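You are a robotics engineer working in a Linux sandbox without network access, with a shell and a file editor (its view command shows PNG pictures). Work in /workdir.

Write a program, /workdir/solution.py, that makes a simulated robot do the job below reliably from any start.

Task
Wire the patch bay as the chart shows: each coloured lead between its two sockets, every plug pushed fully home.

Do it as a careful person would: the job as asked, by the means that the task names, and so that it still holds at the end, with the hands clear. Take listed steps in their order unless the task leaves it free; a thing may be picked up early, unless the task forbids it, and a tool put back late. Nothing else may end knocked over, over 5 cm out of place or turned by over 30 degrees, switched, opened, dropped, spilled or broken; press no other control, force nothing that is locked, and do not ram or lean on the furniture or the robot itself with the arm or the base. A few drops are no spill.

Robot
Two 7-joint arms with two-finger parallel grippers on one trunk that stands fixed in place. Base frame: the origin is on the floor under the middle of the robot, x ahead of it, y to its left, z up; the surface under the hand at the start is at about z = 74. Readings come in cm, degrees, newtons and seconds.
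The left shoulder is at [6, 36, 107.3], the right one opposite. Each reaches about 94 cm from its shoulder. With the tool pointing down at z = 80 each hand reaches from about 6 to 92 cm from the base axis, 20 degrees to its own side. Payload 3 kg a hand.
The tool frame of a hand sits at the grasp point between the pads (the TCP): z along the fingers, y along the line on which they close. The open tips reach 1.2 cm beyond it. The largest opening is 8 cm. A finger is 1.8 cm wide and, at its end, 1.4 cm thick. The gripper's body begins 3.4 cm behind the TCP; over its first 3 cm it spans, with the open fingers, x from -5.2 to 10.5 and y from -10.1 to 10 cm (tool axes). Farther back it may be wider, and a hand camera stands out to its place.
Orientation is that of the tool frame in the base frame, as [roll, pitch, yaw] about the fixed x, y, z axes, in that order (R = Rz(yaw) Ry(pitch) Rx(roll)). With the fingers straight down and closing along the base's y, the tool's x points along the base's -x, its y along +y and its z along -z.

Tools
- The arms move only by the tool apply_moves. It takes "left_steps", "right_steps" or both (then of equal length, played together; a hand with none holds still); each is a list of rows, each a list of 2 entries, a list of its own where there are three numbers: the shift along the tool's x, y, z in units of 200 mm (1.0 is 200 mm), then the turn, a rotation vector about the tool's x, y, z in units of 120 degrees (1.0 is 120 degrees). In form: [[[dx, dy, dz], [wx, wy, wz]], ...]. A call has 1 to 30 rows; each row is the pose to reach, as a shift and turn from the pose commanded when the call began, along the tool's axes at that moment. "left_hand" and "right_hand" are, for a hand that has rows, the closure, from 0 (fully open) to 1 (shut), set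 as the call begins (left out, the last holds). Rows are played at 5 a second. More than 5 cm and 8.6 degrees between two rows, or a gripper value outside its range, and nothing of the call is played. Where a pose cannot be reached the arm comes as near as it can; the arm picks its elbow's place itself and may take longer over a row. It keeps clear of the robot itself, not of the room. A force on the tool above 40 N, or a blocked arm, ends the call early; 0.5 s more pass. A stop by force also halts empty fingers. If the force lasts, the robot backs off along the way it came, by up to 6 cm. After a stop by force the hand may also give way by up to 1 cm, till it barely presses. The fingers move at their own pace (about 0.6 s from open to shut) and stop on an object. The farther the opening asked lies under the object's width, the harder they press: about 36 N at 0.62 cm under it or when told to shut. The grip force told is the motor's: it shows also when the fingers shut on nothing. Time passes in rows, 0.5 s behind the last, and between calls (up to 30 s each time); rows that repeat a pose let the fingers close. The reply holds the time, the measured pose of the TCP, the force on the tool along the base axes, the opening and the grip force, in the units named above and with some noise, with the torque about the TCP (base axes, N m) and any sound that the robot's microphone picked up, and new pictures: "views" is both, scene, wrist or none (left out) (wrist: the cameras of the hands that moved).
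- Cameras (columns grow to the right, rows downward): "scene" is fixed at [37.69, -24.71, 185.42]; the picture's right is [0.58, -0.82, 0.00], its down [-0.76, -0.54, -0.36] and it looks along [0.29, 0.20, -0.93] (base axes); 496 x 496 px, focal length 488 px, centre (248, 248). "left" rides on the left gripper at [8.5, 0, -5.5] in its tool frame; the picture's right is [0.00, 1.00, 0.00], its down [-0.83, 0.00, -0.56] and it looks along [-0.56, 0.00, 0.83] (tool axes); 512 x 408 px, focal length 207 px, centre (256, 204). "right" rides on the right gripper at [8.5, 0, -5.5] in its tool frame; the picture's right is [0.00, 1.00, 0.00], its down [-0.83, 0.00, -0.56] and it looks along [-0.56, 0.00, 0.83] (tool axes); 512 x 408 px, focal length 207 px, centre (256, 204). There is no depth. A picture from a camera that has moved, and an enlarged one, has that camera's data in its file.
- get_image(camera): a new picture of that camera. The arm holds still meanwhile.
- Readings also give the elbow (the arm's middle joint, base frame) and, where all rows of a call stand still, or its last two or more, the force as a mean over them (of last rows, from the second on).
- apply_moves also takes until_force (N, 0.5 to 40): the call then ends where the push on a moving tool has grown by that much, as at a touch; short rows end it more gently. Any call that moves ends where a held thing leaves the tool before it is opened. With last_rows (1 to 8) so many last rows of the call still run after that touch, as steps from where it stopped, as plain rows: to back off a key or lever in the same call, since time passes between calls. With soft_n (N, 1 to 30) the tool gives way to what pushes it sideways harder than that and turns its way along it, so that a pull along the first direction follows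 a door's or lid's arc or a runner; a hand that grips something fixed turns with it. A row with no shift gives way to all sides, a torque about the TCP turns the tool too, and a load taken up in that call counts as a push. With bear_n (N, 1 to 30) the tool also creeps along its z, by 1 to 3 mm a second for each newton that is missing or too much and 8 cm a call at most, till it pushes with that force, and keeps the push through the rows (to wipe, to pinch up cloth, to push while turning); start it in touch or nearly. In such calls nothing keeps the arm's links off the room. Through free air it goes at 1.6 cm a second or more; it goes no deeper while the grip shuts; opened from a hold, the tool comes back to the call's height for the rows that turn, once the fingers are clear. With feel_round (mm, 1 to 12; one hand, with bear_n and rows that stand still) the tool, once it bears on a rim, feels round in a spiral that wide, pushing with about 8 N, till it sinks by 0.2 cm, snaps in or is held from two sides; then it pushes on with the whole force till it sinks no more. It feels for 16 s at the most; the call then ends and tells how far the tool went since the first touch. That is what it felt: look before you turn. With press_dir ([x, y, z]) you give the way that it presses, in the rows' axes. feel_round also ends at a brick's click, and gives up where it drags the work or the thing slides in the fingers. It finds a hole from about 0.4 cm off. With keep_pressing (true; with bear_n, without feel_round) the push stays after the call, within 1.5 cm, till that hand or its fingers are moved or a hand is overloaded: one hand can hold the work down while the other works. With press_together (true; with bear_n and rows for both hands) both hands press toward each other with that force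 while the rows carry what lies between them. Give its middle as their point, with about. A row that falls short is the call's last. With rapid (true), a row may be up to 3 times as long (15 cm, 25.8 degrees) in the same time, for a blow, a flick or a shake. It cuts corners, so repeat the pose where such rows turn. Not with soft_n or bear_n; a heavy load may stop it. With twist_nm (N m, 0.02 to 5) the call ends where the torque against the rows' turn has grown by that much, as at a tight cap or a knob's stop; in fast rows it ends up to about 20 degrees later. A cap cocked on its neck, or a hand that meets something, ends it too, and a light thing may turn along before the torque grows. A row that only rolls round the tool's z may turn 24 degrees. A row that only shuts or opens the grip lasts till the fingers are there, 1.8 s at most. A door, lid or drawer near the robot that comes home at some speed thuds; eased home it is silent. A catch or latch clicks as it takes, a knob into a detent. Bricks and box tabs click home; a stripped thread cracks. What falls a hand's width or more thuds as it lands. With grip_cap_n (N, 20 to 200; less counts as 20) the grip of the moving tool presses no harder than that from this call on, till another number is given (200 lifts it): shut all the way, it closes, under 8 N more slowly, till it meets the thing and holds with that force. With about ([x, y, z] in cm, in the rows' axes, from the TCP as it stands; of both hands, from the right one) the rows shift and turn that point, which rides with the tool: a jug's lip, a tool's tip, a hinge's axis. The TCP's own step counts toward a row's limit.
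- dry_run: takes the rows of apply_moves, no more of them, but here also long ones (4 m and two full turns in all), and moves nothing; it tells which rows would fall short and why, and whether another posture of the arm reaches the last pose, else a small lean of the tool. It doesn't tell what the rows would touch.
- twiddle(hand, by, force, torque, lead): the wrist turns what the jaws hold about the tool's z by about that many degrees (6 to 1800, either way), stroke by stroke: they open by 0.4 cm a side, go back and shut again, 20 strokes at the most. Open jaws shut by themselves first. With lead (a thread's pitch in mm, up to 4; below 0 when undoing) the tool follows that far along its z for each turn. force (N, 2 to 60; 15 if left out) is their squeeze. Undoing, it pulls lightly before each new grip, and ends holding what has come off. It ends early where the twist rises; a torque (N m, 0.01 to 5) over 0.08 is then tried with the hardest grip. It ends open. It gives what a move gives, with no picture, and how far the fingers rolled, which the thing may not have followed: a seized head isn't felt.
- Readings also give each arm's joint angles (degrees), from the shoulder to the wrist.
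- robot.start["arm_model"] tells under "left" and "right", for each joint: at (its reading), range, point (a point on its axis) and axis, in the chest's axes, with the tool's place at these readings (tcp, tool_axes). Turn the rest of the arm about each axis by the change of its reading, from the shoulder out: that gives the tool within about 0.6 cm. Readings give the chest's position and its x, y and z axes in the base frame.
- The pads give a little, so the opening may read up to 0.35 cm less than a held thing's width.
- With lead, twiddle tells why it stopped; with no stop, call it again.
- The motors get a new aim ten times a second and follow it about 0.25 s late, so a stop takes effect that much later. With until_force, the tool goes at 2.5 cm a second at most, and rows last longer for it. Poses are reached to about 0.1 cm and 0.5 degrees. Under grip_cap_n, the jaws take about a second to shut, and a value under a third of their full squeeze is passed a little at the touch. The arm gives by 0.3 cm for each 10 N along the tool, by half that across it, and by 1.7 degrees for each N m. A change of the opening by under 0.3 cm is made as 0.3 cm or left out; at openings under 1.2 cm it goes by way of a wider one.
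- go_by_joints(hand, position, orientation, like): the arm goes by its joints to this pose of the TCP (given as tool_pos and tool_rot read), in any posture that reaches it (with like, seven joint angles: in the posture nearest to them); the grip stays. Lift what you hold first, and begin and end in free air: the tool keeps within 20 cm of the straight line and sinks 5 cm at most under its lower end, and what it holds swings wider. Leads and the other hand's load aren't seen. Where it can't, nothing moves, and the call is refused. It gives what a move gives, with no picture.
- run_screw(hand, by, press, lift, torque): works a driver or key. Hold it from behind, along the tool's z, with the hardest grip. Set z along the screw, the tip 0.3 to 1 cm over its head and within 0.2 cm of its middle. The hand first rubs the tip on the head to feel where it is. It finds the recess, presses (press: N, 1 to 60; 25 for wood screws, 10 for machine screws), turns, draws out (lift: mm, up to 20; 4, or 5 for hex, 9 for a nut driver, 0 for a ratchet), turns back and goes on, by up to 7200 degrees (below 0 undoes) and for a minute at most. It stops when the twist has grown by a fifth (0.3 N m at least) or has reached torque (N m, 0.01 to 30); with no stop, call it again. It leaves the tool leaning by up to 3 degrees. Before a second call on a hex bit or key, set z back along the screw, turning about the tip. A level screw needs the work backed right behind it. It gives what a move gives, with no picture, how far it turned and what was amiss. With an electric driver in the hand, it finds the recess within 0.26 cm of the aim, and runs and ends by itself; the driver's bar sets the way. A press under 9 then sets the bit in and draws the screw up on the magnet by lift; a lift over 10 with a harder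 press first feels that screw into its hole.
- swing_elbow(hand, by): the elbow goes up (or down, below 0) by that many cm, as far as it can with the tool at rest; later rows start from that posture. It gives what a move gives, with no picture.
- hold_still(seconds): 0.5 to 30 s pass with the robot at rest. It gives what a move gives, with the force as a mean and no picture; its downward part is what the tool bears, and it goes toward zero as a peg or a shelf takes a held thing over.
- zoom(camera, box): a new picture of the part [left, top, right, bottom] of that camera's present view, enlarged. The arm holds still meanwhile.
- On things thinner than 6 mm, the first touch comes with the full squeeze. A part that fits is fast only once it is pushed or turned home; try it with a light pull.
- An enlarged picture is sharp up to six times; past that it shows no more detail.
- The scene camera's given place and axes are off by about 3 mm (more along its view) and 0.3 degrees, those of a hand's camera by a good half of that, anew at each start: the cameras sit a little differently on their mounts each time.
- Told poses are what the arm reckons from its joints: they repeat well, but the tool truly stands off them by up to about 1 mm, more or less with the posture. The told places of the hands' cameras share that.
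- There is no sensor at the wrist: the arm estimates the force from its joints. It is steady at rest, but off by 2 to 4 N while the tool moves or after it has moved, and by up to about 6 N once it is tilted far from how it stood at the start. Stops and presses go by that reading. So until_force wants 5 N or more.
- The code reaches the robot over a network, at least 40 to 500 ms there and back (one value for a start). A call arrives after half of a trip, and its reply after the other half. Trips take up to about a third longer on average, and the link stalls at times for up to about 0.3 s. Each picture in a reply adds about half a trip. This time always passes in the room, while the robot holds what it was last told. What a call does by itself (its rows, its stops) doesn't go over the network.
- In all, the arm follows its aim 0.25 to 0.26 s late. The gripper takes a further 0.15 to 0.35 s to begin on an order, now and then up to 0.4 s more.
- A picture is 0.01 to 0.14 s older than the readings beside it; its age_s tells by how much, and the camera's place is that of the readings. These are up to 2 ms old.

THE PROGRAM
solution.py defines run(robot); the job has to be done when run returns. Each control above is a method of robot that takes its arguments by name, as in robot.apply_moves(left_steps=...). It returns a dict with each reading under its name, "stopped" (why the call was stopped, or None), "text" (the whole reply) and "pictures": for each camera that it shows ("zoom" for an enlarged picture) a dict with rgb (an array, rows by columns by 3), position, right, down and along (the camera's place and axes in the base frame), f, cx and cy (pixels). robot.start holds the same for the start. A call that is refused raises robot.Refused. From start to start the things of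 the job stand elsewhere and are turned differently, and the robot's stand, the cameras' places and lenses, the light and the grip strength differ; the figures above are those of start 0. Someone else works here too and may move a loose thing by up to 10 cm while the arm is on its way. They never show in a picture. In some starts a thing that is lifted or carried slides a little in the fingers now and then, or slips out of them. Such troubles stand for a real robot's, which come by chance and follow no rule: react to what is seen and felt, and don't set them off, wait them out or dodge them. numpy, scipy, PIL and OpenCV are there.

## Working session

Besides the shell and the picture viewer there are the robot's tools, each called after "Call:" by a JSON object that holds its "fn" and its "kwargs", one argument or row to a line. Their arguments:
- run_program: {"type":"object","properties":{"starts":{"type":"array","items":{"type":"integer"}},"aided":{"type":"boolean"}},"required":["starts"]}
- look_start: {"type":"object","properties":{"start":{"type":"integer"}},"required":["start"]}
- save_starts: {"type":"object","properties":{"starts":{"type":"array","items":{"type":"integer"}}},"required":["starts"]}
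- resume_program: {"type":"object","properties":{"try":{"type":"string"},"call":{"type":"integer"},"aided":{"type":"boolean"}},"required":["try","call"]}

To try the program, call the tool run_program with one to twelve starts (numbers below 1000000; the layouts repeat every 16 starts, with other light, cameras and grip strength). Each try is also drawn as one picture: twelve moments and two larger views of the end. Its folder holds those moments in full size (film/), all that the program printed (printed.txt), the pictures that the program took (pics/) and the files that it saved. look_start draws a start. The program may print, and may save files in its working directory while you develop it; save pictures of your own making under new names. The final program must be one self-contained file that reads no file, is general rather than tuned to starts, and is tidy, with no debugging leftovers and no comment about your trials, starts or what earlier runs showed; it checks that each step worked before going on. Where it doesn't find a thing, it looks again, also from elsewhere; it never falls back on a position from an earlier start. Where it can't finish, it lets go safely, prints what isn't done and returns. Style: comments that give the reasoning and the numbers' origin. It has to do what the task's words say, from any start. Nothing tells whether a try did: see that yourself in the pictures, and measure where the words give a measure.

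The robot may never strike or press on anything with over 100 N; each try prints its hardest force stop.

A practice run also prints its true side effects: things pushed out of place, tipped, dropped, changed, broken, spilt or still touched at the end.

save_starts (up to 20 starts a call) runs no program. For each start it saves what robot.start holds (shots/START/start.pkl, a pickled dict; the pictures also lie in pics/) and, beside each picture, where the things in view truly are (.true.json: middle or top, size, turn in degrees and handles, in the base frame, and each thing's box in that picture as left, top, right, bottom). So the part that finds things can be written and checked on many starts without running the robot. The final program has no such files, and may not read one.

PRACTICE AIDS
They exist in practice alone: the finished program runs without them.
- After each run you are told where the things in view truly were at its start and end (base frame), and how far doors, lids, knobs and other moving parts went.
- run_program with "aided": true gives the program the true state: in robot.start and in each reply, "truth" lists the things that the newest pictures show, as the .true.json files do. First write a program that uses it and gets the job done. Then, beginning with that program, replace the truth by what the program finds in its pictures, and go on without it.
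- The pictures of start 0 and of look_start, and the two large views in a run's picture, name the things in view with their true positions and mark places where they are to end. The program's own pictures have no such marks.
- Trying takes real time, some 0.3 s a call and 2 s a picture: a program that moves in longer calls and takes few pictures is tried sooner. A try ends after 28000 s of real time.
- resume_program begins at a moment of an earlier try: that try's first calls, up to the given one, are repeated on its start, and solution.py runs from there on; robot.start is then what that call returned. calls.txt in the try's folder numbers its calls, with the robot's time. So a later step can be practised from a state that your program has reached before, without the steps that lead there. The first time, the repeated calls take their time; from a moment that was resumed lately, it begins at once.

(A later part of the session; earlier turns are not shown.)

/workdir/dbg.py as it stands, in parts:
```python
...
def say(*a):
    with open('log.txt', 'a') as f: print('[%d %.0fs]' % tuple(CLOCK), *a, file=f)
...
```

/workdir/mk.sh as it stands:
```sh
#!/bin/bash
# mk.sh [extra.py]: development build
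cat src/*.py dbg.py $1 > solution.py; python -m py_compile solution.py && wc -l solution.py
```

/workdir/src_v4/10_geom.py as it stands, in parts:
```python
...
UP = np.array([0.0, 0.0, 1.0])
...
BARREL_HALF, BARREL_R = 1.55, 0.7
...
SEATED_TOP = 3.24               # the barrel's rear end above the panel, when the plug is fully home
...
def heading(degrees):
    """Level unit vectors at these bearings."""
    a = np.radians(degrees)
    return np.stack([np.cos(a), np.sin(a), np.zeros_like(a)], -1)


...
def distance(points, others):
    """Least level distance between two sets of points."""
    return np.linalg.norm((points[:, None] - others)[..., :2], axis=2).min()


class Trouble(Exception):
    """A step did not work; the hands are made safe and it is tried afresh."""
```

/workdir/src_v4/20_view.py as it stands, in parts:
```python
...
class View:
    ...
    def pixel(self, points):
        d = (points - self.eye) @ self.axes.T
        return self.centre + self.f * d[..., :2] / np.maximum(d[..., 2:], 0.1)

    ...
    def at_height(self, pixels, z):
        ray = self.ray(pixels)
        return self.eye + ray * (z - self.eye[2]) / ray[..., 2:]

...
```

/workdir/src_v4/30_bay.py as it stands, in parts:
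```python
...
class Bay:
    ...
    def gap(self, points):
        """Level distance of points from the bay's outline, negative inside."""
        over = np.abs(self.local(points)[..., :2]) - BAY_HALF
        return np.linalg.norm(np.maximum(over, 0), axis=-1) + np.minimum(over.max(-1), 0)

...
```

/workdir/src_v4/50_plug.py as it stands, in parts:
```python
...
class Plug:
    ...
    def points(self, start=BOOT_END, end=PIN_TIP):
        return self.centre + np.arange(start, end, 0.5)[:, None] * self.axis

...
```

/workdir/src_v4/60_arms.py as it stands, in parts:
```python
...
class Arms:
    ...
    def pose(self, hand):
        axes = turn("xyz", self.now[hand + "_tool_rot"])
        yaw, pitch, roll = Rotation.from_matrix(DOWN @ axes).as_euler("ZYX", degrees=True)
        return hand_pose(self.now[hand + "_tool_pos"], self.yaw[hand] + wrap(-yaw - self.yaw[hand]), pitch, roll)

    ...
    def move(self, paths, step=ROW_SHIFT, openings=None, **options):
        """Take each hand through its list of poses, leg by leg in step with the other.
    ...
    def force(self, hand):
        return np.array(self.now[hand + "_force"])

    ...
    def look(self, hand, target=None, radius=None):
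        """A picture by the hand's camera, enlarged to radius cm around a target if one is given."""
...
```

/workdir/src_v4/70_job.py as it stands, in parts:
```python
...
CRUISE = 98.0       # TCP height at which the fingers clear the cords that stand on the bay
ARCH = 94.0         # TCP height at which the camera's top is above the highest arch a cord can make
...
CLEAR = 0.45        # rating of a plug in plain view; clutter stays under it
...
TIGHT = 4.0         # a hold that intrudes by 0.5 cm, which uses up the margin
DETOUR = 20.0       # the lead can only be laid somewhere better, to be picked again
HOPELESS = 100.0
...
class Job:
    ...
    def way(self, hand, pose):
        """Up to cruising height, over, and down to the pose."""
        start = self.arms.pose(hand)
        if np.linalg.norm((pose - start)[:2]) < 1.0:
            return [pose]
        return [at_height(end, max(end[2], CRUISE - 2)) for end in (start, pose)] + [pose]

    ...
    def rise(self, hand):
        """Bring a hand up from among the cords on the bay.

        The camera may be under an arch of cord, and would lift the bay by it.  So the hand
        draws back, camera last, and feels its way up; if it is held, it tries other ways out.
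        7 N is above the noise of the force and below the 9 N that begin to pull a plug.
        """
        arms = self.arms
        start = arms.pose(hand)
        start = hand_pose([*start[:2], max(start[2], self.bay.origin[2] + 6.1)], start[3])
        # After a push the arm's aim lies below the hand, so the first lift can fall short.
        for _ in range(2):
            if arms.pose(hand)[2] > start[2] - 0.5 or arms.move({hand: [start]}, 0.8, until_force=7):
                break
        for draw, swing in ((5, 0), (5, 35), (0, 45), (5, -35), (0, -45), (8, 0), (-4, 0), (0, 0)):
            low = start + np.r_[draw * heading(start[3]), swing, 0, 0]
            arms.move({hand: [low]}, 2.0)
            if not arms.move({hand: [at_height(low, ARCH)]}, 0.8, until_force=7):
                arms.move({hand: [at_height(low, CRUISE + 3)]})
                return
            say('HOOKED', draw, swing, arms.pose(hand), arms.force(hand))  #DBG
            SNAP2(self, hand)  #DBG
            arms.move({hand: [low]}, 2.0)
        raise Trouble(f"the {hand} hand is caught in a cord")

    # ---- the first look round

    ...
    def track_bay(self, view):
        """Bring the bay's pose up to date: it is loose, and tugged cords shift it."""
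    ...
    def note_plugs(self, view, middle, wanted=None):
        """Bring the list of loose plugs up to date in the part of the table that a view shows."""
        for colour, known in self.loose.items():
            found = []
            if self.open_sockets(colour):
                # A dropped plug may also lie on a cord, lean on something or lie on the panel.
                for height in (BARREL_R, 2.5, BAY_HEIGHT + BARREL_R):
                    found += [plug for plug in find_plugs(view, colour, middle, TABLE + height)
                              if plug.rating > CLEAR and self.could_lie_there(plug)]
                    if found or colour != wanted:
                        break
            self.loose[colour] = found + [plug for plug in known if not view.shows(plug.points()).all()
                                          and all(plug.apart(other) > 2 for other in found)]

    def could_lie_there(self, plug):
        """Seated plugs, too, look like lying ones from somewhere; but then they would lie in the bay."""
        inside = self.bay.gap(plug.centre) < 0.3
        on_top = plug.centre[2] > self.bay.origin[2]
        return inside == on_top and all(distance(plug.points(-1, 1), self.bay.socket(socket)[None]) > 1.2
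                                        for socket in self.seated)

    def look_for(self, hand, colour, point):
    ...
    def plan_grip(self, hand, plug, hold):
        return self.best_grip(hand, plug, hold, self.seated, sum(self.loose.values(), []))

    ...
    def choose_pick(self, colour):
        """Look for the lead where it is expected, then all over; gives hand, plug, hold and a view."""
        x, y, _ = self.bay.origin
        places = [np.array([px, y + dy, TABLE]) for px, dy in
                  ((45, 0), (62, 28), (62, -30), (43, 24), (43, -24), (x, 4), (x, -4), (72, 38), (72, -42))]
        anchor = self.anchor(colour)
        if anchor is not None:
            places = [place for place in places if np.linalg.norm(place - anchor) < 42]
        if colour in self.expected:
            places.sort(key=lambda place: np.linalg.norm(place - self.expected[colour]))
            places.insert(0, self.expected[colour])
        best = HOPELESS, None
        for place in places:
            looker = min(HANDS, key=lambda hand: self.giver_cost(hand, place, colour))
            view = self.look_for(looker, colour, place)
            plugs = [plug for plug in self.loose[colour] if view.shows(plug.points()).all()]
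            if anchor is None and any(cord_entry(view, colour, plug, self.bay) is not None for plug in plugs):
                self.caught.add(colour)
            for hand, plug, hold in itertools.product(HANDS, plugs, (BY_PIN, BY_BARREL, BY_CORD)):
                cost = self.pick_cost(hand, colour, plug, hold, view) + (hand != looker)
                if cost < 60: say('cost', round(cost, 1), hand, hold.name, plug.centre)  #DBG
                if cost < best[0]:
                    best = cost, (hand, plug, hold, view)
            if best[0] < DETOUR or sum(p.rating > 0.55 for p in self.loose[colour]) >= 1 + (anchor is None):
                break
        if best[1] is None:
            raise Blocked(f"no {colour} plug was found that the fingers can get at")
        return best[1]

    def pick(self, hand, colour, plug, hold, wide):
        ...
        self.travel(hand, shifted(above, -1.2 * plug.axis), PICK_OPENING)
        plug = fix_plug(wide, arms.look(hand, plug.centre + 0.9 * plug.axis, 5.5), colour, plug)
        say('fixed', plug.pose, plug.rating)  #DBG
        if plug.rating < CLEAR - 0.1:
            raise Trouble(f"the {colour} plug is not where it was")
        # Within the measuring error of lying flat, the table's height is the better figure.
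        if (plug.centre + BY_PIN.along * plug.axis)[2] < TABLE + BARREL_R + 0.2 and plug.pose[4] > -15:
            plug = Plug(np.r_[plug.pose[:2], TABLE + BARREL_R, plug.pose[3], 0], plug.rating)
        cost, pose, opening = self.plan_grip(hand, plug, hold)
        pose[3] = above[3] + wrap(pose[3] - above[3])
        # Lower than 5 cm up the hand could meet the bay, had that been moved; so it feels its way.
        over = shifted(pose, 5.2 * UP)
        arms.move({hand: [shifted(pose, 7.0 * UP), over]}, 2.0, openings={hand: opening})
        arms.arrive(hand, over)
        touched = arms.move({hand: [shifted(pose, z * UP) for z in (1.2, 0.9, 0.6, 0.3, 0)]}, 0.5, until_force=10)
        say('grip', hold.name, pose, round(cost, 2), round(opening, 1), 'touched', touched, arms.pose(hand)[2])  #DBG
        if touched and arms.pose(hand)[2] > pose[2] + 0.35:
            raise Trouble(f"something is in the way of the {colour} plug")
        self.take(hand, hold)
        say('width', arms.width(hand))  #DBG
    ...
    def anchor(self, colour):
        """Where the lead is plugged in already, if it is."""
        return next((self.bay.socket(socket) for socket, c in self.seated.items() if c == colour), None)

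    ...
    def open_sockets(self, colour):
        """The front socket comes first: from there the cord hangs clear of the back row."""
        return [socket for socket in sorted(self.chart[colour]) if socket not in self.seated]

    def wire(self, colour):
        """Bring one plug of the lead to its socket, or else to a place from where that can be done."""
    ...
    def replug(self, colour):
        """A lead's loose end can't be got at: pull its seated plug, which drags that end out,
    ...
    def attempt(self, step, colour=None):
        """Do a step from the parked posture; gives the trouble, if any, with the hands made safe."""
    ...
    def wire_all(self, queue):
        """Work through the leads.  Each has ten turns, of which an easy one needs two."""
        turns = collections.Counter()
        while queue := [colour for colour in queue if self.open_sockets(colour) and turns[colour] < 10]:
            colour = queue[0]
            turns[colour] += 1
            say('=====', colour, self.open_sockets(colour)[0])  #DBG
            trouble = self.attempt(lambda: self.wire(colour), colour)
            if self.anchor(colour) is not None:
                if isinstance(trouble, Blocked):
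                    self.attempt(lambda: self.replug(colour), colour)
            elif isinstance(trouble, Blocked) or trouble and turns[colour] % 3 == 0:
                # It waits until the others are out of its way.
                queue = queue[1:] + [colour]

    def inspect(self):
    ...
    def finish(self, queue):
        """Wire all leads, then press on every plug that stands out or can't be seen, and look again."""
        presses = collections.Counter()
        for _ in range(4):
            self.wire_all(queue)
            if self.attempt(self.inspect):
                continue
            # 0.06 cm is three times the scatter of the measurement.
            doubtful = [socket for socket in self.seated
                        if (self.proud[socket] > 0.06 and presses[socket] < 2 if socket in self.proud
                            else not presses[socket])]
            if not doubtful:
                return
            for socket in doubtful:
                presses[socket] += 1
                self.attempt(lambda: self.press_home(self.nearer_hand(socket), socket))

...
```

```bash
cd /workdir && cat tr.sh mont.py; ls runs/030_start65 | grep jpg | head -70 | tr '\n' ' '; ./tr.sh 030_start65 44 90 200
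```

```text
#!/bin/bash
# tr.sh run from to
sed -n "$2,$3p" runs/$1/trace.txt | sed -E 's/(left|right) joints allow a turn about the tool.s z of: [^]]*\]( \/)? ?//g; s/, /,/g' | grep -v -E '\] (zoom|get_i) $' | cut -c1-${4:-260}
import sys
from PIL import Image
# mont.py out cols size files...
out,cols,size=sys.argv[1],int(sys.argv[2]),int(sys.argv[3]); fs=sys.argv[4:]
from PIL import ImageDraw
rows=(len(fs)+cols-1)//cols
ims=[]
for f in fs:
    im=Image.open(f).convert('RGB'); s=size/max(im.size); ims.append(im.resize((int(im.width*s),int(im.height*s)),Image.LANCZOS))
H=max(i.height for i in ims)
M=Image.new('RGB',(cols*size,rows*H))
for i,(f,im) in enumerate(zip(fs,ims)):
    ImageDraw.Draw(im).text((3,3),f.split('/')[-1],fill=(255,255,0))
    M.paste(im,((i%cols)*size,(i//cols)*H))
M.save(out)
c002_left.jpg c003_right.jpg c005_left.jpg c006_right.jpg c008_left.jpg c009_right.jpg c011_zoom.jpg c013_zoom.jpg c014_zoom.jpg c018_zoom.jpg c020_zoom.jpg c026_left.jpg c028_left.jpg c030_left.jpg c032_left.jpg c034_left.jpg c036_left.jpg c038_left.jpg c043_zoom.jpg c053_zoom.jpg c055_zoom.jpg c062_zoom.jpg c068_zoom.jpg c070_left.jpg c080_zoom.jpg c082_zoom.jpg c084_zoom.jpg c086_zoom.jpg c095_zoom.jpg c097_zoom.jpg c099_zoom.jpg c101_zoom.jpg c110_zoom.jpg c112_zoom.jpg c114_zoom.jpg c116_zoom.jpg c125_zoom.jpg c127_zoom.jpg c136_zoom.jpg c138_zoom.jpg c140_zoom.jpg c142_zoom.jpg c144_zoom.jpg c155_zoom.jpg c157_zoom.jpg c159_zoom.jpg c161_zoom.jpg c170_zoom.jpg c172_zoom.jpg c174_zoom.jpg c176_zoom.jpg c182_zoom.jpg c186_right.jpg c197_zoom.jpg c199_right.jpg c209_zoom.jpg c211_zoom.jpg c218_zoom.jpg c224_zoom.jpg c226_right.jpg c236_zoom.jpg c238_zoom.jpg c243_zoom.jpg c249_zoom.jpg c251_left.jpg c262_zoom.jpg c264_zoom.jpg c272_zoom.jpg c278_zoom.jpg c280_right.jpg [44 62.8s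] apply | l [42.0,14.9,119.9,-61.0,-0.3,-0.2] w1.28 F[0,0,2] J[0,-29,24,126,12,81,-42] 
[45 65.6s] apply | l [41.9,-24.5,120.0,-90.1,0.0,0.0] w1.28 F[1,-2,1] J[36,38,43,52,-25,97,-21] | r [46.0,-54.6,101.1,45.2,0.1,0.1] w8.00 F[-1,-1,-1] J[-21,-14,-4,144,-1,50,-69] 
[46 69.9s] apply | l [41.8,11.5,80.8,-90.1,0.1,0.1] w1.28 F[0,0,3] J[0,17,30,148,-26,19,-37] 
[47 72.2s] apply | l [42.1,11.2,78.4,-90.1,0.0,0.1] w1.28 F[-2,-2,6] J[4,22,24,146,-32,17,-33] stopped in row 8 (left hand): the force on the tool changed by as much as was asked; the commanded pose n
[48 74.5s] apply | l [42.1,11.2,78.6,-90.1,0.0,0.1] w4.99 F[-1,0,0] J[4,21,25,146,-31,17,-33] 
[49 76.6s] apply | l [41.8,11.7,100.7,-90.1,-0.1,-0.1] w4.99 F[0,-1,1] J[-5,-19,39,145,15,51,-68] 
[50 78.2s] go_by | l [46.0,36.1,101.0,-45.0,-0.1,-0.1] w4.99 F[0,0,1] J[-12,-22,12,151,5,50,-49] 
[51 79.5s] go_by | r [46.0,-36.0,101.0,44.8,0.1,0.1] w8.00 F[-2,-2,0] J[-12,-22,12,151,5,51,-49] 
[52 81.6s] apply | l [40.9,21.5,96.0,-0.2,-0.1,-0.2] w2.08 F[1,-1,2] J[-8,-22,32,157,17,43,10] 
[54 85.7s] apply | l [46.0,36.1,101.0,-44.9,0.2,0.3] w2.08 F[-1,1,2] J[-10,-21,10,150,5,51,-49] | r [45.1,-0.0,85.6,104.0,0.3,-0.1] w2.11 F[0,-1,-1] J[16,20,26,131,-16,33,-50] 
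[56 87.7s] apply | r [45.3,-0.7,80.5,104.5,0.0,-0.1] w2.11 F[0,-1,0] J[18,26,22,130,-22,27,-47] 
[57 90.9s] apply | r [45.4,-0.8,75.4,104.5,0.0,-0.1] w2.11 F[0,-1,0] J[21,34,17,128,-26,22,-44] 
[58 92.2s] apply | r [45.4,-0.8,75.4,104.5,-0.5,0.1] w0.48 F[0,-1,0] J[21,34,17,128,-26,21,-44] 
[59 95.9s] apply | r [45.3,-0.7,120.0,104.1,0.3,0.1] w0.48 F[-1,0,-1] J[10,-7,31,107,3,80,-65] 
[60 99.5s] apply | l [45.4,33.0,99.3,-56.4,-11.3,0.2] w4.99 F[0,0,1] J[-4,-23,6,157,18,41,-67] | r [34.5,-1.4,120.0,0.4,0.1,-0.1] w0.48 F[0,1,0] J[1,-28,40,120,18,82,35] 
[61 103.3s] apply | l [43.2,10.3,94.4,-89.7,-44.8,-0.2] w4.99 F[-2,0,1] J[32,-6,-5,151,77,40,-128] | r [41.0,-3.8,97.0,-0.2,0.0,0.2] w0.48 F[0,0,-2] J[-8,-6,50,140,7,45,38] 
[63 107.3s] apply | l [41.0,-0.4,108.2,-89.7,-41.6,0.3] w2.08 F[-1,0,1] J[33,-17,7,143,58,39,-91] | r [41.0,-5.9,97.0,90.0,-41.5,0.4] w0.48 F[2,-1,-2] J[32,-10,4,151,74,34,-116] 
[64 110.0s] apply | l [41.0,-2.5,99.5,-90.3,-41.2,0.3] w2.08 F[0,0,0] J[36,-5,8,142,71,31,-106] 
[65 111.2s] apply | l [41.0,-2.5,99.5,-90.8,-41.2,-0.4] w1.31 F[-1,0,1] J[36,-5,8,142,72,30,-106] 
[66 112.9s] apply | r [41.0,-5.9,97.0,90.0,-41.4,0.4] w4.99 F[2,-2,-2] J[32,-10,4,151,74,34,-116] 
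[67 116.8s] apply | l [40.9,-0.9,100.1,0.0,0.3,0.1] w1.31 F[-1,0,0] J[14,-2,32,132,2,50,45] | r [41.0,-14.9,95.8,90.2,-45.2,-0.1] w4.99 F[1,-2,-1] J[26,-14,-6,158,70,44,-126] 
[69 120.2s] apply | l [61.0,-3.7,91.7,4.2,0.6,0.2] w1.31 F[-1,0,1] J[17,34,22,96,-15,53,49] | r [46.0,-36.0,101.0,45.0,0.1,-0.1] w4.99 F[1,0,-1] J[-14,-22,14,150,6,51,-50] 
[71 122.5s] apply | l [61.1,-4.0,85.4,4.7,0.5,-0.3] w1.31 F[0,0,1] J[19,40,20,95,-17,48,51] 
[72 127.6s] apply | l [61.2,-3.8,81.6,4.7,0.9,-0.3] w1.31 F[-1,1,3] J[20,44,19,94,-18,45,51] the left tool went since the first touch: [0.06,0.04,-1.85] / heard: snap / stopped in row 3 (left hand): i
[73 128.9s] apply | l [61.2,-3.8,81.6,4.7,0.9,-0.3] w2.50 F[-1,1,2] J[20,44,19,94,-18,45,51] 
[74 131.2s] apply | l [61.3,-3.8,85.0,4.6,0.0,-0.1] w2.50 F[0,-1,-2] J[19,41,19,95,-17,47,50] 
[75 132.6s] apply | l [65.8,-3.5,84.9,4.7,0.4,-0.2] w2.50 F[-8,0,-3] J[19,47,18,84,-17,52,47] 
[76 137.2s] apply | l [66.4,-3.4,94.3,4.6,-0.5,0.5] w2.50 F[-1,-2,1] J[18,39,20,83,-14,60,45] 
[77 138.4s] apply | l [66.2,-3.5,101.0,4.6,-0.1,-0.1] w2.50 F[0,0,1] J[19,36,20,78,-12,68,44] 
[78 141.5s] go_by | l [45.9,36.0,101.0,-44.7,-0.2,-0.1] w2.50 F[0,-1,1] J[-12,-22,12,151,6,50,-49] 
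[79 143.8s] apply | l [40.8,6.2,96.0,-0.4,0.2,-0.2] w2.11 F[0,0,1] J[-4,-8,45,143,8,43,34] 
[81 146.8s] apply | l [44.1,-3.6,96.0,0.1,0.2,-0.2] w2.11 F[1,1,1] J[0,12,47,125,-12,47,55] 
[83 150.4s] apply | l [64.1,2.4,96.0,0.0,0.1,0.3] w2.11 F[0,-1,2] J[-1,33,37,96,-22,58,43] 
[85 156.3s] apply | l [58.2,3.1,90.6,-104.1,0.1,-0.3] w2.11 F[0,0,0] J[-18,38,55,110,-39,53,-47] 
[87 158.7s] apply | l [58.3,4.2,81.2,-98.3,-0.2,-13.1] w2.11 F[1,0,2] J[-8,40,38,117,-61,30,-24] 
[88 160.3s] apply | l [58.3,4.1,79.8,-98.3,-0.1,-13.1] w2.11 F[0,0,3] J[-7,42,37,116,-63,30,-22] stops so far: 1,the hardest at 40 N / stopped in row 5 (left hand): the force on the tool passed its li
[89 163.3s] apply | l [58.3,4.1,85.1,-98.5,-0.3,-0.1] w2.11 F[0,0,0] J[-15,42,49,111,-43,47,-40] stops so far: 1,the hardest at 40 N
[90 164.8s] apply | l [57.6,-0.8,85.1,-98.1,0.2,0.2] w2.11 F[0,1,1] J[-7,44,48,106,-43,50,-37] stops so far: 1,the hardest at 40 N
```

```bash
cd /workdir/runs/030_start65 && python ../../mont.py ../../v/a.png 3 500 c053_zoom.jpg c062_zoom.jpg c068_zoom.jpg c070_left.jpg c080_zoom.jpg c082_zoom.jpg c084_zoom.jpg c086_zoom.jpg c197_zoom.jpg; sed -n 141,175p log.txt | cut -c1-200
```

```text
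[170 335s] found left [([64.0, -3.6, 79.6, 135.1, 0.0], 0.5), ([69.5, -5.6, 79.6, 225.4, 0.0], 0.48)]
[170 335s] cost 36.6 left barrel [63.96 -3.6  79.6 ]
[170 335s] cost 20.2 left pin [69.48 -5.63 79.6 ]
[170 335s] cost 37.4 left barrel [69.48 -5.63 79.6 ]
[170 335s] cost 38.7 left cord [69.48 -5.63 79.6 ]
[170 335s] cost 37.2 right barrel [63.96 -3.6  79.6 ]
[170 335s] cost 41.6 right pin [69.48 -5.63 79.6 ]
[170 335s] cost 37.8 right barrel [69.48 -5.63 79.6 ]
[170 335s] cost 39.4 right cord [69.48 -5.63 79.6 ]
[172 339s] found left []
[174 342s] found left [([57.5, 1.7, 79.6, 80.2, 0.0], 0.6), ([63.8, -2.4, 79.6, 231.4, 0.0], 0.52)]
[174 342s] cost 38.1 left barrel [57.5   1.67 79.6 ]
[174 342s] cost 40.7 left cord [57.5   1.67 79.6 ]
[174 342s] cost 34.9 left barrel [63.77 -2.4  79.6 ]
[174 342s] cost 36.8 left cord [63.77 -2.4  79.6 ]
[174 342s] cost 35.7 right barrel [63.77 -2.4  79.6 ]
[174 342s] cost 37.9 right cord [63.77 -2.4  79.6 ]
[176 347s] fixed [ 70.74  -6.62  78.37 217.36   5.63] 0.02234526
[176 347s] TROUBLE the purple plug is not where it was
[179 353s] ===== purple (1, 6)
[182 359s] found left [([57.5, 1.7, 79.6, 80.2, 0.0], 0.6)]
[182 359s] TROUBLE no purple plug was found that the fingers can get at
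[186 367s] bay [67.07 -2.77 78.96 -0.54  0.29  0.17] 31
[189 376s] RECOVER seated grip (-1, 4) [-0.03  0.01  0.05 -0.06  0.    0.4 ] 1.31
[197 394s] held [ 0.06  1.25 88.97] [0.53]
[199 397s] bay [67.09 -2.77 78.95 -0.54  0.2   0.15] 30
[201 404s] feel [-0.06  0.07 -3.65 -0.2   0.4   0.1 ] depth 2.96 True stopped in row 3 (right hand): it sank and bears again, or i 1.31
[206 415s] ===== red (-1, 2)
[209 420s] found left [([71.6, 27.5, 74.7, 182.2, 0.0], 0.7), ([71.7, 23.5, 74.7, 179.5, 0.0], 0.7)]
[209 420s] cost 7.1 left pin [71.57 27.49 74.7 ]
[209 420s] cost 27.6 left barrel [71.57 27.49 74.7 ]
[209 420s] cost 30.0 left cord [71.57 27.49 74.7 ]
[209 420s] cost 7.1 left pin [71.73 23.5  74.7 ]
[209 420s] cost 27.7 left barrel [71.73 23.5  74.7 ]
[209 420s] cost 30.1 left cord [71.73 23.5  74.7 ]
```

View /workdir/v/a.png

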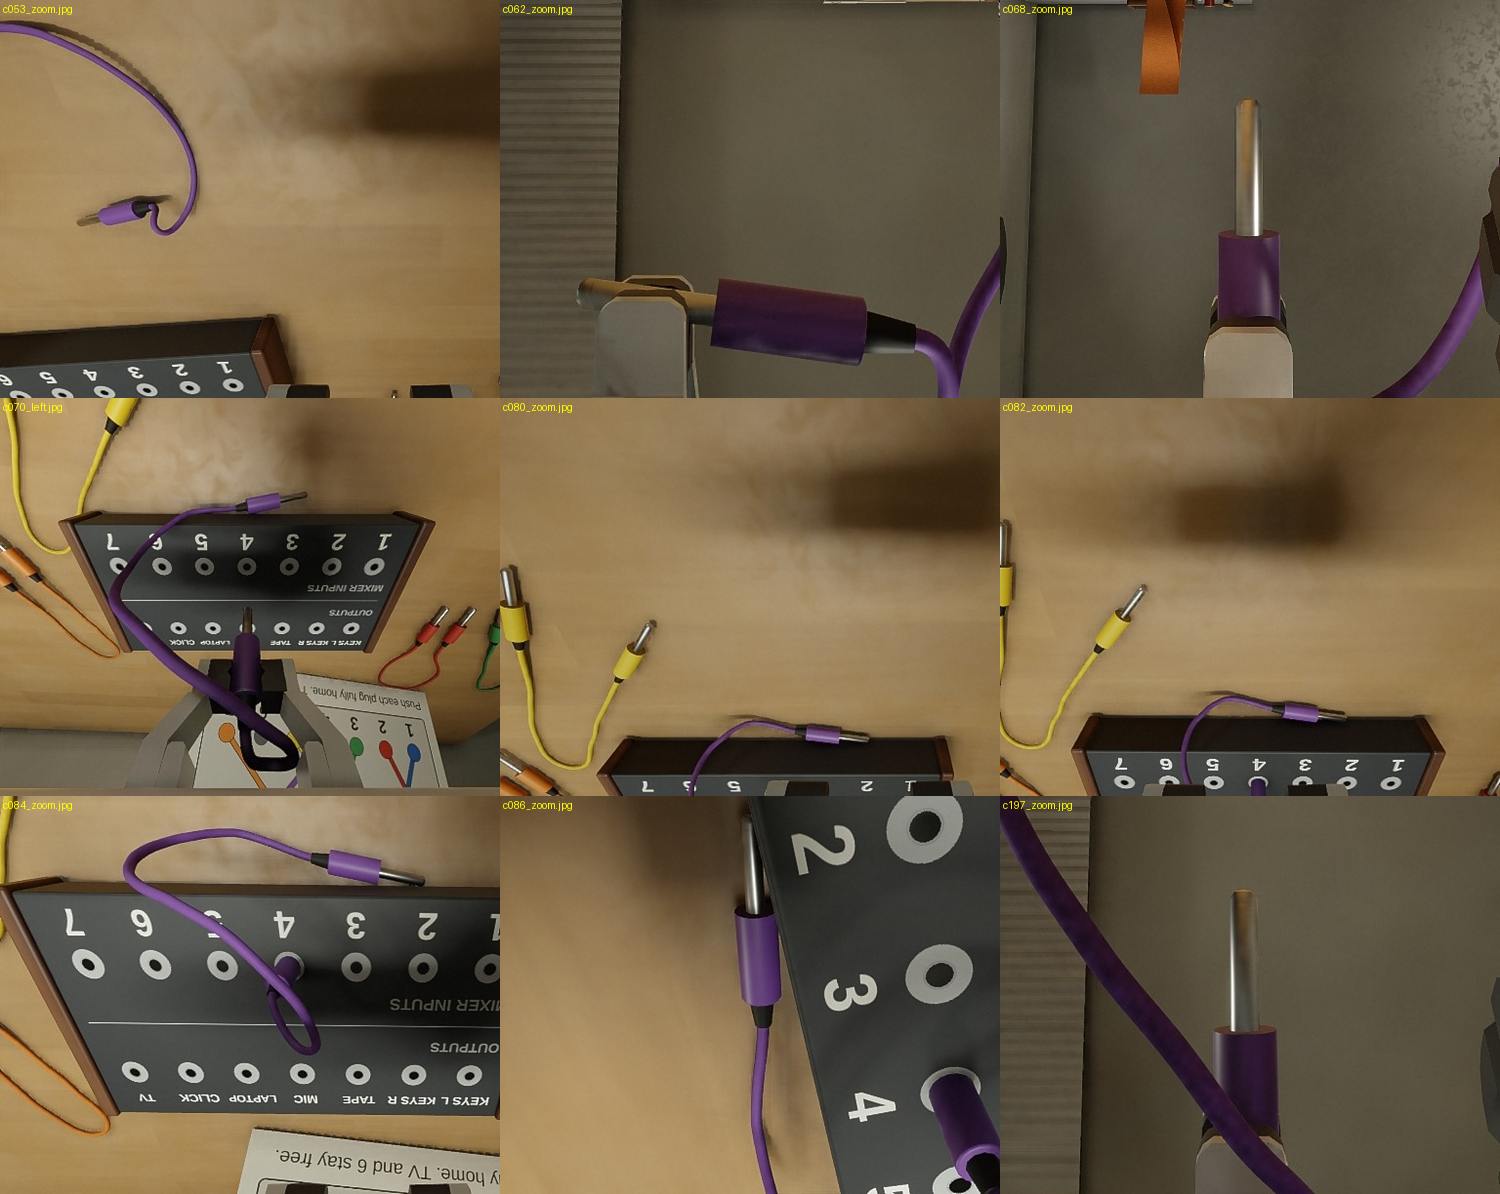

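```bash
cd /workdir && grep -n -v cost runs/030_start68/log.txt | sed -n '1,14p;50,125p' | cut -c1-220
```

```text
1:[9 12s] calib [(13, [0.02, -0.01]), (11, [0.01, 0.0]), (11, [0.02, -0.01]), (14, [0.0, 0.01]), (14, [-0.05, 0.01]), (14, [-0.0, -0.01])]
2:[9 12s] calib {'left': array([ 0.19, -0.04, -0.19,  0.01,  0.45,  0.24]), 'right': array([ 0.  ,  0.05, -0.11, -0.08,  0.02, -0.  ])} [67.56 -3.18 79.13  5.57  0.1  -0.84] 0.04632604401637735
3:[11 15s] bay [67.5  -3.23 79.14  5.65  0.3  -0.8 ] 14
4:[14 18s] chart {'blue': [(-1, 1), (1, 2)], 'red': [(-1, 2), (1, 1)], 'green': [(-1, 3), (1, 4)], 'purple': [(-1, 4), (1, 6)], 'yellow': [(-1, 5), (1, 3)], 'orange': [(-1, 7), (1, 5)]} 33
5:[14 18s] blue [([65.5, -46.6, 156.7], 0.57), ([67.2, -42.8, 156.0], 0.55)]
6:[14 18s] red [([44.0, 23.4, 203.1], 0.7), ([45.6, 19.4, 202.8], 0.67)]
7:[14 18s] green [([67.0, 38.0, 187.1], 0.62), ([67.6, 33.8, 188.0], 0.61)]
8:[14 18s] purple [([56.2, 22.8, 196.4], 0.7), ([57.4, 18.8, 198.1], 0.68)]
9:[14 18s] yellow [([49.1, -11.3, 161.1], 0.7), ([47.8, -15.3, 160.0], 0.69)]
10:[14 18s] orange [([54.1, -26.5, 195.3], 0.69), ([53.5, -22.9, 199.3], 0.66)]
11:[14 18s] order ['yellow', 'orange', 'red', 'purple', 'green', 'blue']
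12:[14 18s] ===== yellow (-1, 5)
13:[18 30s] found left [([47.8, -15.4, 74.7, 160.2, 0.0], 0.7), ([49.1, -11.4, 74.7, 161.4, 0.0], 0.7)]
26:[20 35s] fixed [ 47.91 -15.31  74.69 159.59  -3.48] 0.7
80:[106 219s] found right [([56.4, -30.5, 74.7, 223.0, 0.0], 0.69)]
84:[108 221s] found right [([56.4, -30.5, 74.7, 221.6, 0.0], 0.7)]
88:[110 226s] found left [([56.4, -30.6, 74.7, 224.4, 0.0], 0.55)]
92:[112 230s] found left [([56.4, -30.6, 74.7, 224.4, 0.0], 0.55)]
93:[114 233s] found left [([58.4, -25.9, 76.5, 193.0, 0.0], 0.45), ([56.4, -30.6, 74.7, 224.4, 0.0], 0.55)]
94:[116 236s] found right [([58.4, -25.9, 76.5, 193.0, 0.0], 0.45), ([56.4, -30.6, 74.7, 224.4, 0.0], 0.55)]
95:[118 240s] found left [([58.4, -25.9, 76.5, 193.0, 0.0], 0.45), ([56.4, -30.6, 74.7, 224.4, 0.0], 0.55)]
96:[120 244s] found left [([58.4, -25.9, 76.5, 193.0, 0.0], 0.45), ([56.4, -30.6, 74.7, 224.4, 0.0], 0.55)]
97:[122 247s] found left [([58.4, -25.9, 76.5, 193.0, 0.0], 0.45), ([56.4, -30.6, 74.7, 224.4, 0.0], 0.55)]
98:[124 251s] found left [([58.4, -25.9, 76.5, 193.0, 0.0], 0.45), ([56.4, -30.6, 74.7, 224.4, 0.0], 0.55)]
99:[126 255s] fixed [ 56.28 -30.61  74.97 222.66  -5.54] 0.66625273
100:[128 260s] grip barrel [ 56.32 -30.66  75.54  42.66   0.    -4.  ] 0.6 2.9 touched False 75.59
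101:[129 266s] width 1.77
102:[130 267s] TROUBLE the fingers missed the orange plug's barrel
103:[132 271s] ===== orange (-1, 7)
104:[136 277s] found right [([56.5, -30.6, 74.7, 219.4, 0.0], 0.7)]
108:[138 280s] found right [([56.5, -30.6, 74.7, 217.9, 0.0], 0.7), ([60.1, -27.2, 74.7, 40.7, 0.0], 0.48)]
111:[140 284s] found left [([56.5, -30.7, 74.7, 220.0, 0.0], 0.56)]
115:[142 288s] found right [([56.5, -30.7, 74.7, 220.0, 0.0], 0.56)]
116:[144 292s] found left [([56.5, -30.7, 74.7, 220.0, 0.0], 0.56)]
117:[146 296s] found left [([56.5, -30.7, 74.7, 220.0, 0.0], 0.56)]
118:[148 299s] found left [([56.5, -30.7, 74.7, 220.0, 0.0], 0.56)]
119:[150 302s] found left [([56.5, -30.7, 74.7, 220.0, 0.0], 0.56)]
120:[152 306s] found left [([56.5, -30.7, 74.7, 220.0, 0.0], 0.56)]
121:[154 310s] found left [([56.5, -30.7, 74.7, 220.0, 0.0], 0.56)]
122:[156 314s] fixed [ 56.33 -30.7   75.03 219.47  -5.74] 0.6754366
123:[158 319s] grip cord [ 59.34 -28.22  75.32  39.47   0.     0.  ] 0.0 1.9 touched False 75.29
124:[159 321s] width 1.3
125:[160 322s] TROUBLE the fingers missed the orange plug's cord
126:[162 326s] ===== orange (-1, 7)
127:[166 333s] found right [([57.0, -31.2, 74.7, 226.3, 0.0], 0.7)]
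131:[168 335s] found right [([57.0, -31.2, 74.7, 226.6, 0.0], 0.69)]
135:[170 340s] found left [([57.0, -31.4, 74.7, 227.0, 0.0], 0.54)]
139:[172 343s] found right [([57.0, -31.4, 74.7, 227.0, 0.0], 0.54)]
140:[174 347s] found left [([57.0, -31.4, 74.7, 227.0, 0.0], 0.54)]
141:[176 350s] found left [([57.0, -31.4, 74.7, 227.0, 0.0], 0.54)]
142:[178 353s] found left [([57.0, -31.4, 74.7, 227.0, 0.0], 0.54)]
143:[180 357s] found left [([57.0, -31.4, 74.7, 227.0, 0.0], 0.54)]
144:[182 360s] found left [([57.0, -31.4, 74.7, 227.0, 0.0], 0.54)]
145:[184 364s] found left [([57.0, -31.4, 74.7, 227.0, 0.0], 0.54)]
146:[186 368s] fixed [ 56.91 -31.36  75.08 226.62  -5.06] 0.67365056
147:[188 373s] grip pin [ 54.85 -33.54  75.32  46.62   0.     0.  ] 0.0 2.1 touched False 75.29
148:[189 375s] width 0.52
149:[189 375s] RECOVER entry [ 69.3  -19.35  74.2 ]
150:[193 381s] bay [66.86 -3.02 79.    2.77 -0.13 -0.2 ] 27
151:[193 381s] RECOVER draw [ 69.37 -20.85  97.19  46.7    0.     0.  ] [ 0.2  0.4 -6.8] [ 0.02 -0.03 -0.08]
152:[195 383s] bay [66.87 -3.04 79.    2.77 -0.07 -0.16] 27
153:[195 383s] RECOVER draw [ 69.36 -20.82 100.69  46.7    0.     0.  ] [-1.4  0.  -4.7] [ 0.03 -0.05 -0.09]
154:[202 392s] bay [66.87 -3.08 79.01  2.72 -0.16  0.16] 30
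155:[202 392s] RECOVER drawn [ 0.02 -0.08 -0.06 -0.02 -0.52  0.43] [-1.  -0.8 -2.6]
156:[208 407s] ===== orange (-1, 7)
157:[212 413s] found left [([42.1, 0.4, 74.7, 95.0, 0.0], 0.58)]
161:[214 418s] fixed [41.84  1.14 75.5  92.91 -6.65] 0.47145596
162:[216 424s] grip pin [ 41.69   4.12  75.77 -87.09   0.     0.  ] 0.0 2.1 touched False 75.75
163:[217 425s] width 0.49
164:[218 429s] spot [ 40.   -15.23  74.  ]
165:[221 437s] held [ 1.15 -3.06  7.45] [0.62]
166:[224 445s] took 1.33 [-1.4, -0.8, -1.7] [-0.8, -0.7, 1.1]
167:[227 450s] held [-0.14  1.38 94.48] [0.49]
168:[229 454s] bay [66.85 -3.01 78.91  2.81  0.13  0.03] 25
169:[231 461s] feel [ 0.08 -0.04 -3.82  0.    1.    0.4 ] depth 3.1 True stopped in row 3 (right hand): it sank and bears again, or i 1.33
170:[236 471s] ===== orange (1, 5)
171:[240 482s] found left [([52.5, -19.0, 74.7, 207.4, 0.0], 0.59)]
178:[242 486s] fixed [ 52.44 -18.96  74.76 205.13   0.22] 0.64183396
179:[244 491s] grip pin [ 49.72 -20.23  75.32  25.13   0.     0.  ] 0.0 2.1 touched False 75.28
180:[245 492s] width 0.52
181:[247 495s] held [ 0.48 -3.02 -0.45] [0.64]
182:[250 503s] took 1.33 [-3.5, -0.7, -2.1] [2.0, -2.5, 0.6]
183:[253 509s] held [-0.26  1.26 93.85] [0.41]
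184:[255 512s] bay [66.87 -2.99 78.96  2.74  0.12 -0.  ] 27
185:[257 521s] feel [-0.18 -0.04 -3.92  0.6  -1.1  -1.  ] depth 3.12 True stopped in row 3 (right hand): it sank and bears again, or i 1.33
186:[261 527s] HOOKED 5 0 [75.97 -6.56 85.46  3.3  -0.1  -0.2 ] [-0.5 -1.3 -2.1]
187:[266 536s] ===== red (-1, 2)
188:[270 546s] found left [([45.7, 19.5, 74.7, 203.4, 0.0], 0.7), ([44.1, 23.4, 74.7, 203.4, 0.0], 0.7)]
201:[272 549s] fixed [ 45.61  19.54  74.77 202.95  -0.27] 0.65403646
202:[274 554s] grip pin [42.85 18.37 75.32 22.95  0.    0.  ] 0.0 2.1 touched False 75.33
```

```bash
cd /workdir/runs/030_start68 && python ../../mont.py ../../v/a.png 3 500 c018_zoom.jpg c106_zoom.jpg c108_zoom.jpg c126_zoom.jpg c156_zoom.jpg c186_zoom.jpg c212_zoom.jpg c255_right.jpg c262_right.jpg; cd ../..; ./tr.sh 030_start68 255 266 200
```

```text
[256 514.6s] apply | r [71.4,-6.9,85.6,2.8,3.9,0.2] w1.33 F[-1,-1,-1] J[10,48,18,81,-14,58,28] 
[257 520.8s] apply | r [71.2,-7.0,81.6,3.4,2.8,-0.8] w1.33 F[-2,-1,2] J[10,50,17,82,-15,52,28] the right tool went since the first touch: [-0.2,-0.05,-1.97] / heard: snap / stopped in row 3 (right han
[258 521.9s] apply | r [71.3,-6.9,81.6,3.2,2.8,-1.0] w2.52 F[-2,1,1] J[10,50,17,82,-15,52,28] 
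[259 524.0s] apply | r [71.3,-6.9,83.7,3.2,0.9,-0.1] w2.52 F[1,0,-4] J[11,48,17,84,-15,51,29] stopped in row 5 (right hand): the force on the tool changed by as much as was asked; the commanded pose n
[260 525.5s] apply | r [75.9,-6.6,84.4,3.3,0.0,-0.1] w2.47 F[-7,2,-11] J[12,55,16,69,-15,58,26] 
[261 527.1s] apply | r [76.0,-6.6,85.5,3.3,-0.1,-0.2] w2.52 F[0,-1,-2] J[12,54,16,69,-15,58,26] stopped in row 3 (right hand): the force on the tool changed by as much as was asked; the commanded pose
[263 528.4s] apply | r [76.2,-6.6,85.2,3.3,0.0,-0.1] w2.52 F[-1,0,-1] J[12,55,16,68,-15,59,26] 
[264 530.3s] apply | r [76.2,-6.7,85.0,38.2,0.2,0.2] w2.52 F[0,0,-1] J[9,56,21,68,-20,60,-6] 
[265 534.7s] apply | r [76.3,-6.6,94.0,38.1,-0.2,0.0] w2.52 F[0,-1,-2] J[9,49,22,66,-18,67,-8] 
[266 536.0s] apply | r [76.3,-6.6,101.0,38.1,0.2,-0.2] w2.52 F[0,0,-1] J[10,47,22,60,-16,76,-9] 
```

View /workdir/v/a.png

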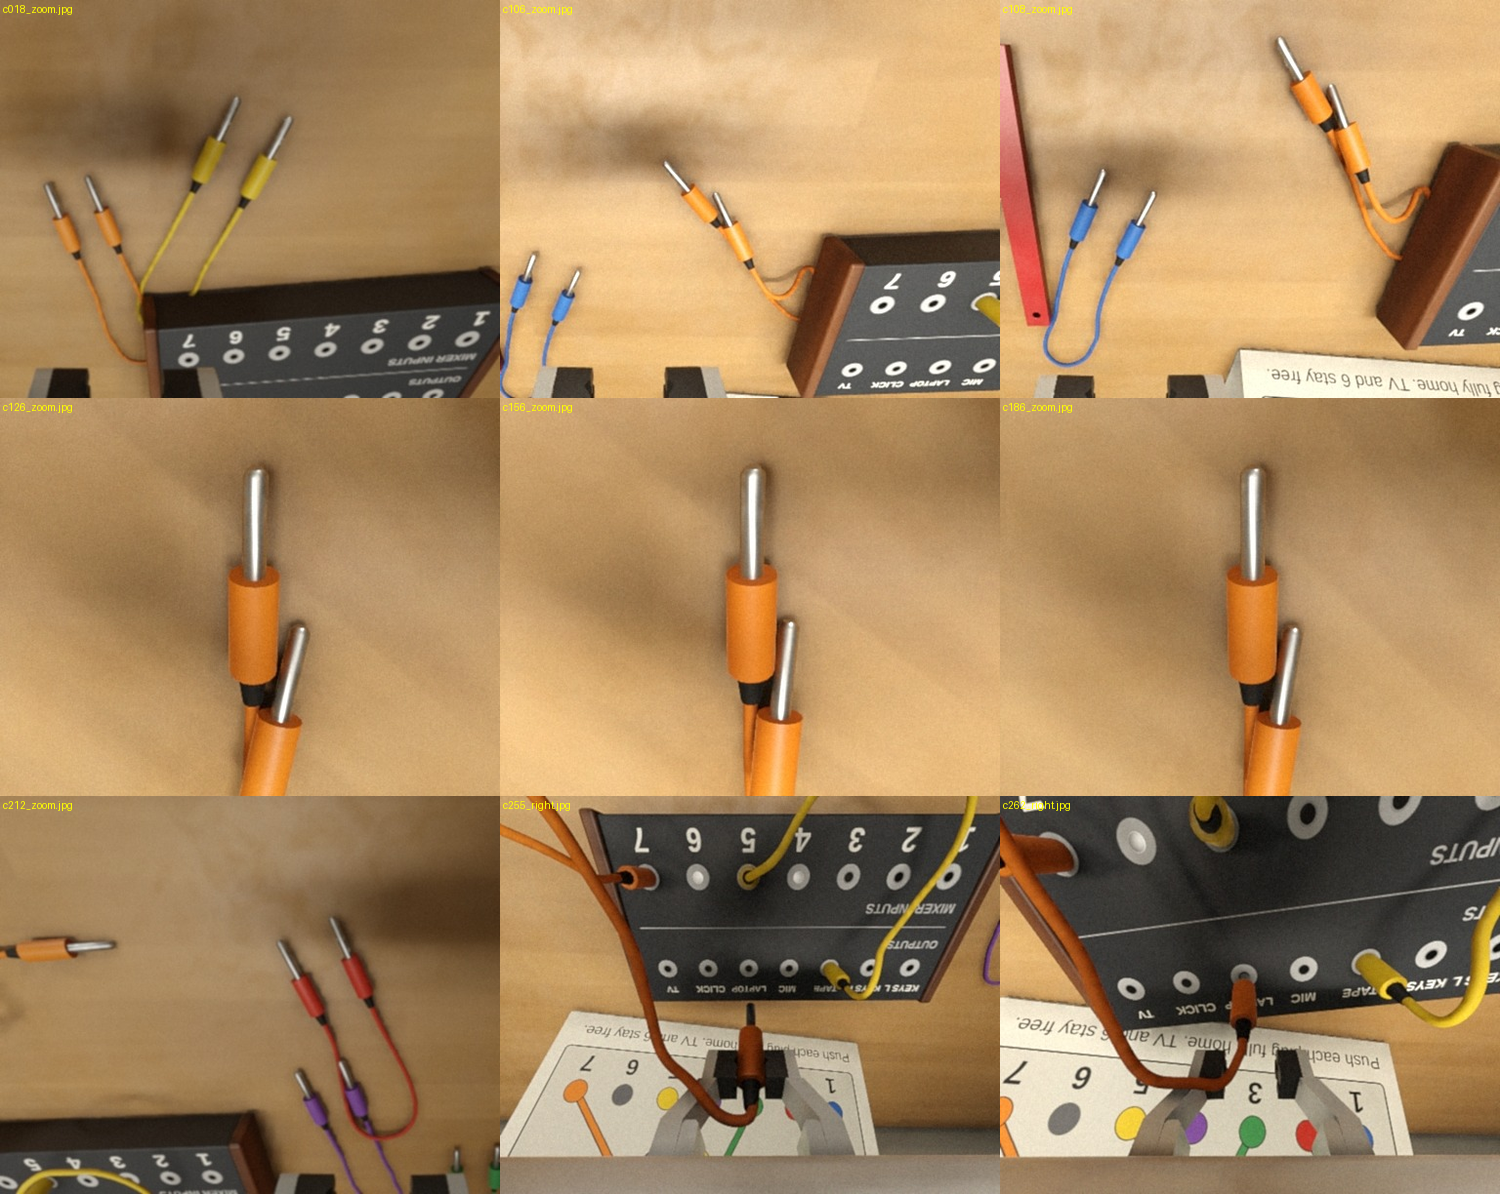

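```bash
cd /workdir && python - <<'EOF'
import re
p='src/70_job.py'; s=open(p).read()
def rep(a,b):
    global s
    assert s.count(a)==1,(s.count(a),a)
    s=s.replace(a,b)
rep('''        for draw, swing in ((5, 0), (5, 35), (0, 45), (5, -35), (0, -45), (8, 0), (-4, 0), (0, 0)):
            low = start + np.r_[draw * heading(start[3]), swing, 0, 0]
            arms.move({hand: [low]}, 2.0)
            if not arms.move({hand: [at_height(low, ARCH)]}, 0.8, until_force=7):
                arms.move({hand: [at_height(low, CRUISE + 3)]})
                return
''','''        for draw, swing in ((5, 0), (5, 35), (0, 45), (5, -35), (0, -45), (8, 0), (-4, 0), (0, 0)):
            low = start + np.r_[draw * heading(start[3]), swing, 0, 0]
            if arms.move({hand: [low]}, 0.8, until_force=6):
                # A cord round a finger would drag the bay, but slides off upward.
                say('HOOKED level', draw, swing, arms.pose(hand), arms.force(hand))  #DBG
                low = (start + arms.pose(hand)) / 2
                arms.move({hand: [low]}, 2.0)
            if not arms.move({hand: [at_height(low, ARCH)]}, 0.8, until_force=7):
                arms.move({hand: [at_height(low, CRUISE + 3)]})
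                self.track_bay(arms.look(hand, self.bay.origin, 15))
                return
''')
rep('''if plug.rating > CLEAR and self.could_lie_there(plug)]''','''if plug.rating > CLEAR and self.could_lie_there(plug, view)]''')
rep('''    def could_lie_there(self, plug):
        """Seated plugs, too, look like lying ones from somewhere; but then they would lie in the bay."""
        inside = self.bay.gap(plug.centre) < 0.3
        on_top = plug.centre[2] > self.bay.origin[2]
        return inside == on_top and all(distance(plug.points(-1, 1), self.bay.socket(socket)[None]) > 1.2
                                        for socket in self.seated)
''','''    def could_lie_there(self, plug, view):
        """A plug found at a guessed height must have something under it, and not be a seated one."""
        barrels = [self.bay.socket(socket) + (SEATED_TOP - BARREL_HALF) * UP for socket in self.seated]
        if any(np.linalg.norm(view.at_height(view.pixel(barrel), plug.centre[2]) - plug.centre) < 1.5
               for barrel in barrels):
            return False
        return (self.bay.gap(plug.centre) < -0.3) == (plug.centre[2] > self.bay.origin[2])
''')
rep('''            if best[0] < DETOUR or sum(p.rating > 0.55 for p in self.loose[colour]) >= 1 + (anchor is None):
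                break
''','''            ends = sum(plug.rating > 0.55 for plug in self.loose[colour]) + (anchor is not None)
            if ends >= 2 or best[0] < (HOPELESS if colour in self.caught else DETOUR):
                break
''')
rep('''        cost, pose, opening = self.plan_grip(hand, plug, hold)
''','''        cost, pose, opening = self.plan_grip(hand, plug, hold)
        if cost > TIGHT + 2:
            raise Trouble(f"the fingers have no room at the {colour} plug")
''')
rep('''        """Work through the leads.  Each has ten turns, of which an easy one needs two."""
        turns = collections.Counter()
        while queue := [colour for colour in queue if self.open_sockets(colour) and turns[colour] < 10]:
            colour = queue[0]
            turns[colour] += 1
            say('=====', colour, self.open_sockets(colour)[0])  #DBG
            trouble = self.attempt(lambda: self.wire(colour), colour)
            if self.anchor(colour) is not None:
                if isinstance(trouble, Blocked):
                    self.attempt(lambda: self.replug(colour), colour)
            elif isinstance(trouble, Blocked) or trouble and turns[colour] % 3 == 0:
                # It waits until the others are out of its way.
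                queue = queue[1:] + [colour]
''','''        """Work through the leads.  Each has twelve turns, of which an easy one needs two."""
        self.shunned = []
        turns, failures = collections.Counter(), 0
        while queue := [colour for colour in queue if self.open_sockets(colour) and turns[colour] < 12]:
            colour = queue[0]
            turns[colour] += 1
            say('=====', colour, self.open_sockets(colour)[0])  #DBG
            trouble = self.attempt(lambda: self.wire(colour), colour)
            failures = failures + 1 if trouble else 0
            if isinstance(trouble, Blocked) or failures >= 3:
                failures = 0
                if self.anchor(colour) is None:
                    queue = queue[1:] + [colour]        # it waits until the others are out of its way
                else:
                    self.attempt(lambda: self.replug(colour), colour)
''')
rep('''            if not doubtful:
                return
''','''            if not doubtful and not any(map(self.open_sockets, queue)):
                return
''')
open(p,'w').write(s)
EOF
./mk.sh; grep -h CHECK runs/030_*/log.txt; grep -h ' bay ' runs/030_start68/log.txt | awk 'NR%3==0' | cut -c1-80
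```

```text
1690 solution.py
[484 1043s] CHECK {(-1, 4): [-0.02, -0.02, 2.06], (-1, 2): [-0.02, -0.02, -0.02, 0.0], (1, 1): [-0.02, -0.04, 0.0], (-1, 5): [0.02, 0.02, 0.02, 0.0], (1, 3): [0.02, 0.0], (-1, 1): [-0.02, -0.02, -0.02], (1, 2): [0.0, 0.02], (-1, 7): [0.0, 0.02, 0.0], (1, 5): [-0.02], (-1, 3): [0.0, -0.02, 0.0], (1, 4): [0.0, -0.04, -0.04]}
[489 1037s] CHECK {(-1, 5): [0.08, 0.04, 0.08, 0.08], (1, 3): [0.02, 0.04], (-1, 7): [0.0], (1, 5): [1.38, 1.3, 1.4, 1.36], (-1, 2): [0.02, 0.0, 0.02, 0.02], (1, 1): [0.02, 0.06], (-1, 4): [0.04, 0.06, 0.02], (1, 6): [0.0, 0.04], (-1, 3): [0.02, 0.02, 0.04], (1, 4): [0.1, 0.06, 0.14, 0.1], (-1, 1): [0.02, 0.02, 0.02, 0.02], (1, 2): [0.04, 0.04, 0.06]}
[521 1108s] CHECK {(-1, 5): [0.06, 0.06, 0.08], (1, 3): [0.06, 0.04], (-1, 7): [0.0], (1, 5): [0.04, 0.04], (-1, 2): [0.02, 0.0, 0.0, 0.04], (1, 1): [0.02, 0.06], (-1, 4): [0.06, 0.04, 0.02], (1, 6): [0.08, 0.04, 0.16, 0.02], (-1, 3): [0.02, 0.02, 0.02, 0.08], (1, 4): [0.04, 0.04, 0.08, 0.04], (-1, 1): [0.02, 0.0, -0.02, 0.02], (1, 2): [0.04, 0.04, 0.04]}
[29 49s] bay [66.73 -2.9  79.14  2.24  0.1  -0.99] 22
[40 62s] bay [66.81 -3.07 79.11  2.75  0.19 -0.08] 32
[193 381s] bay [66.86 -3.02 79.    2.77 -0.13 -0.2 ] 27
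[229 454s] bay [66.85 -3.01 78.91  2.81  0.13  0.03] 25
[313 643s] bay [69.49 -3.78 78.99 10.74  0.36 -0.12] 23
[394 832s] bay [69.47 -3.69 78.99 10.76  0.26 -0.06] 19
[474 1006s] bay [69.46 -3.78 79.   10.73  0.46 -0.29] 14
[488 1037s] bay [69.33 -3.83 78.86 10.69  0.5  -0.24] 9
[505 1078s] bay [69.53 -3.73 79.02 10.75  0.06  0.05] 19
[520 1108s] bay [69.26 -3.78 78.93 10.96  0.5  -0.06] 9
```

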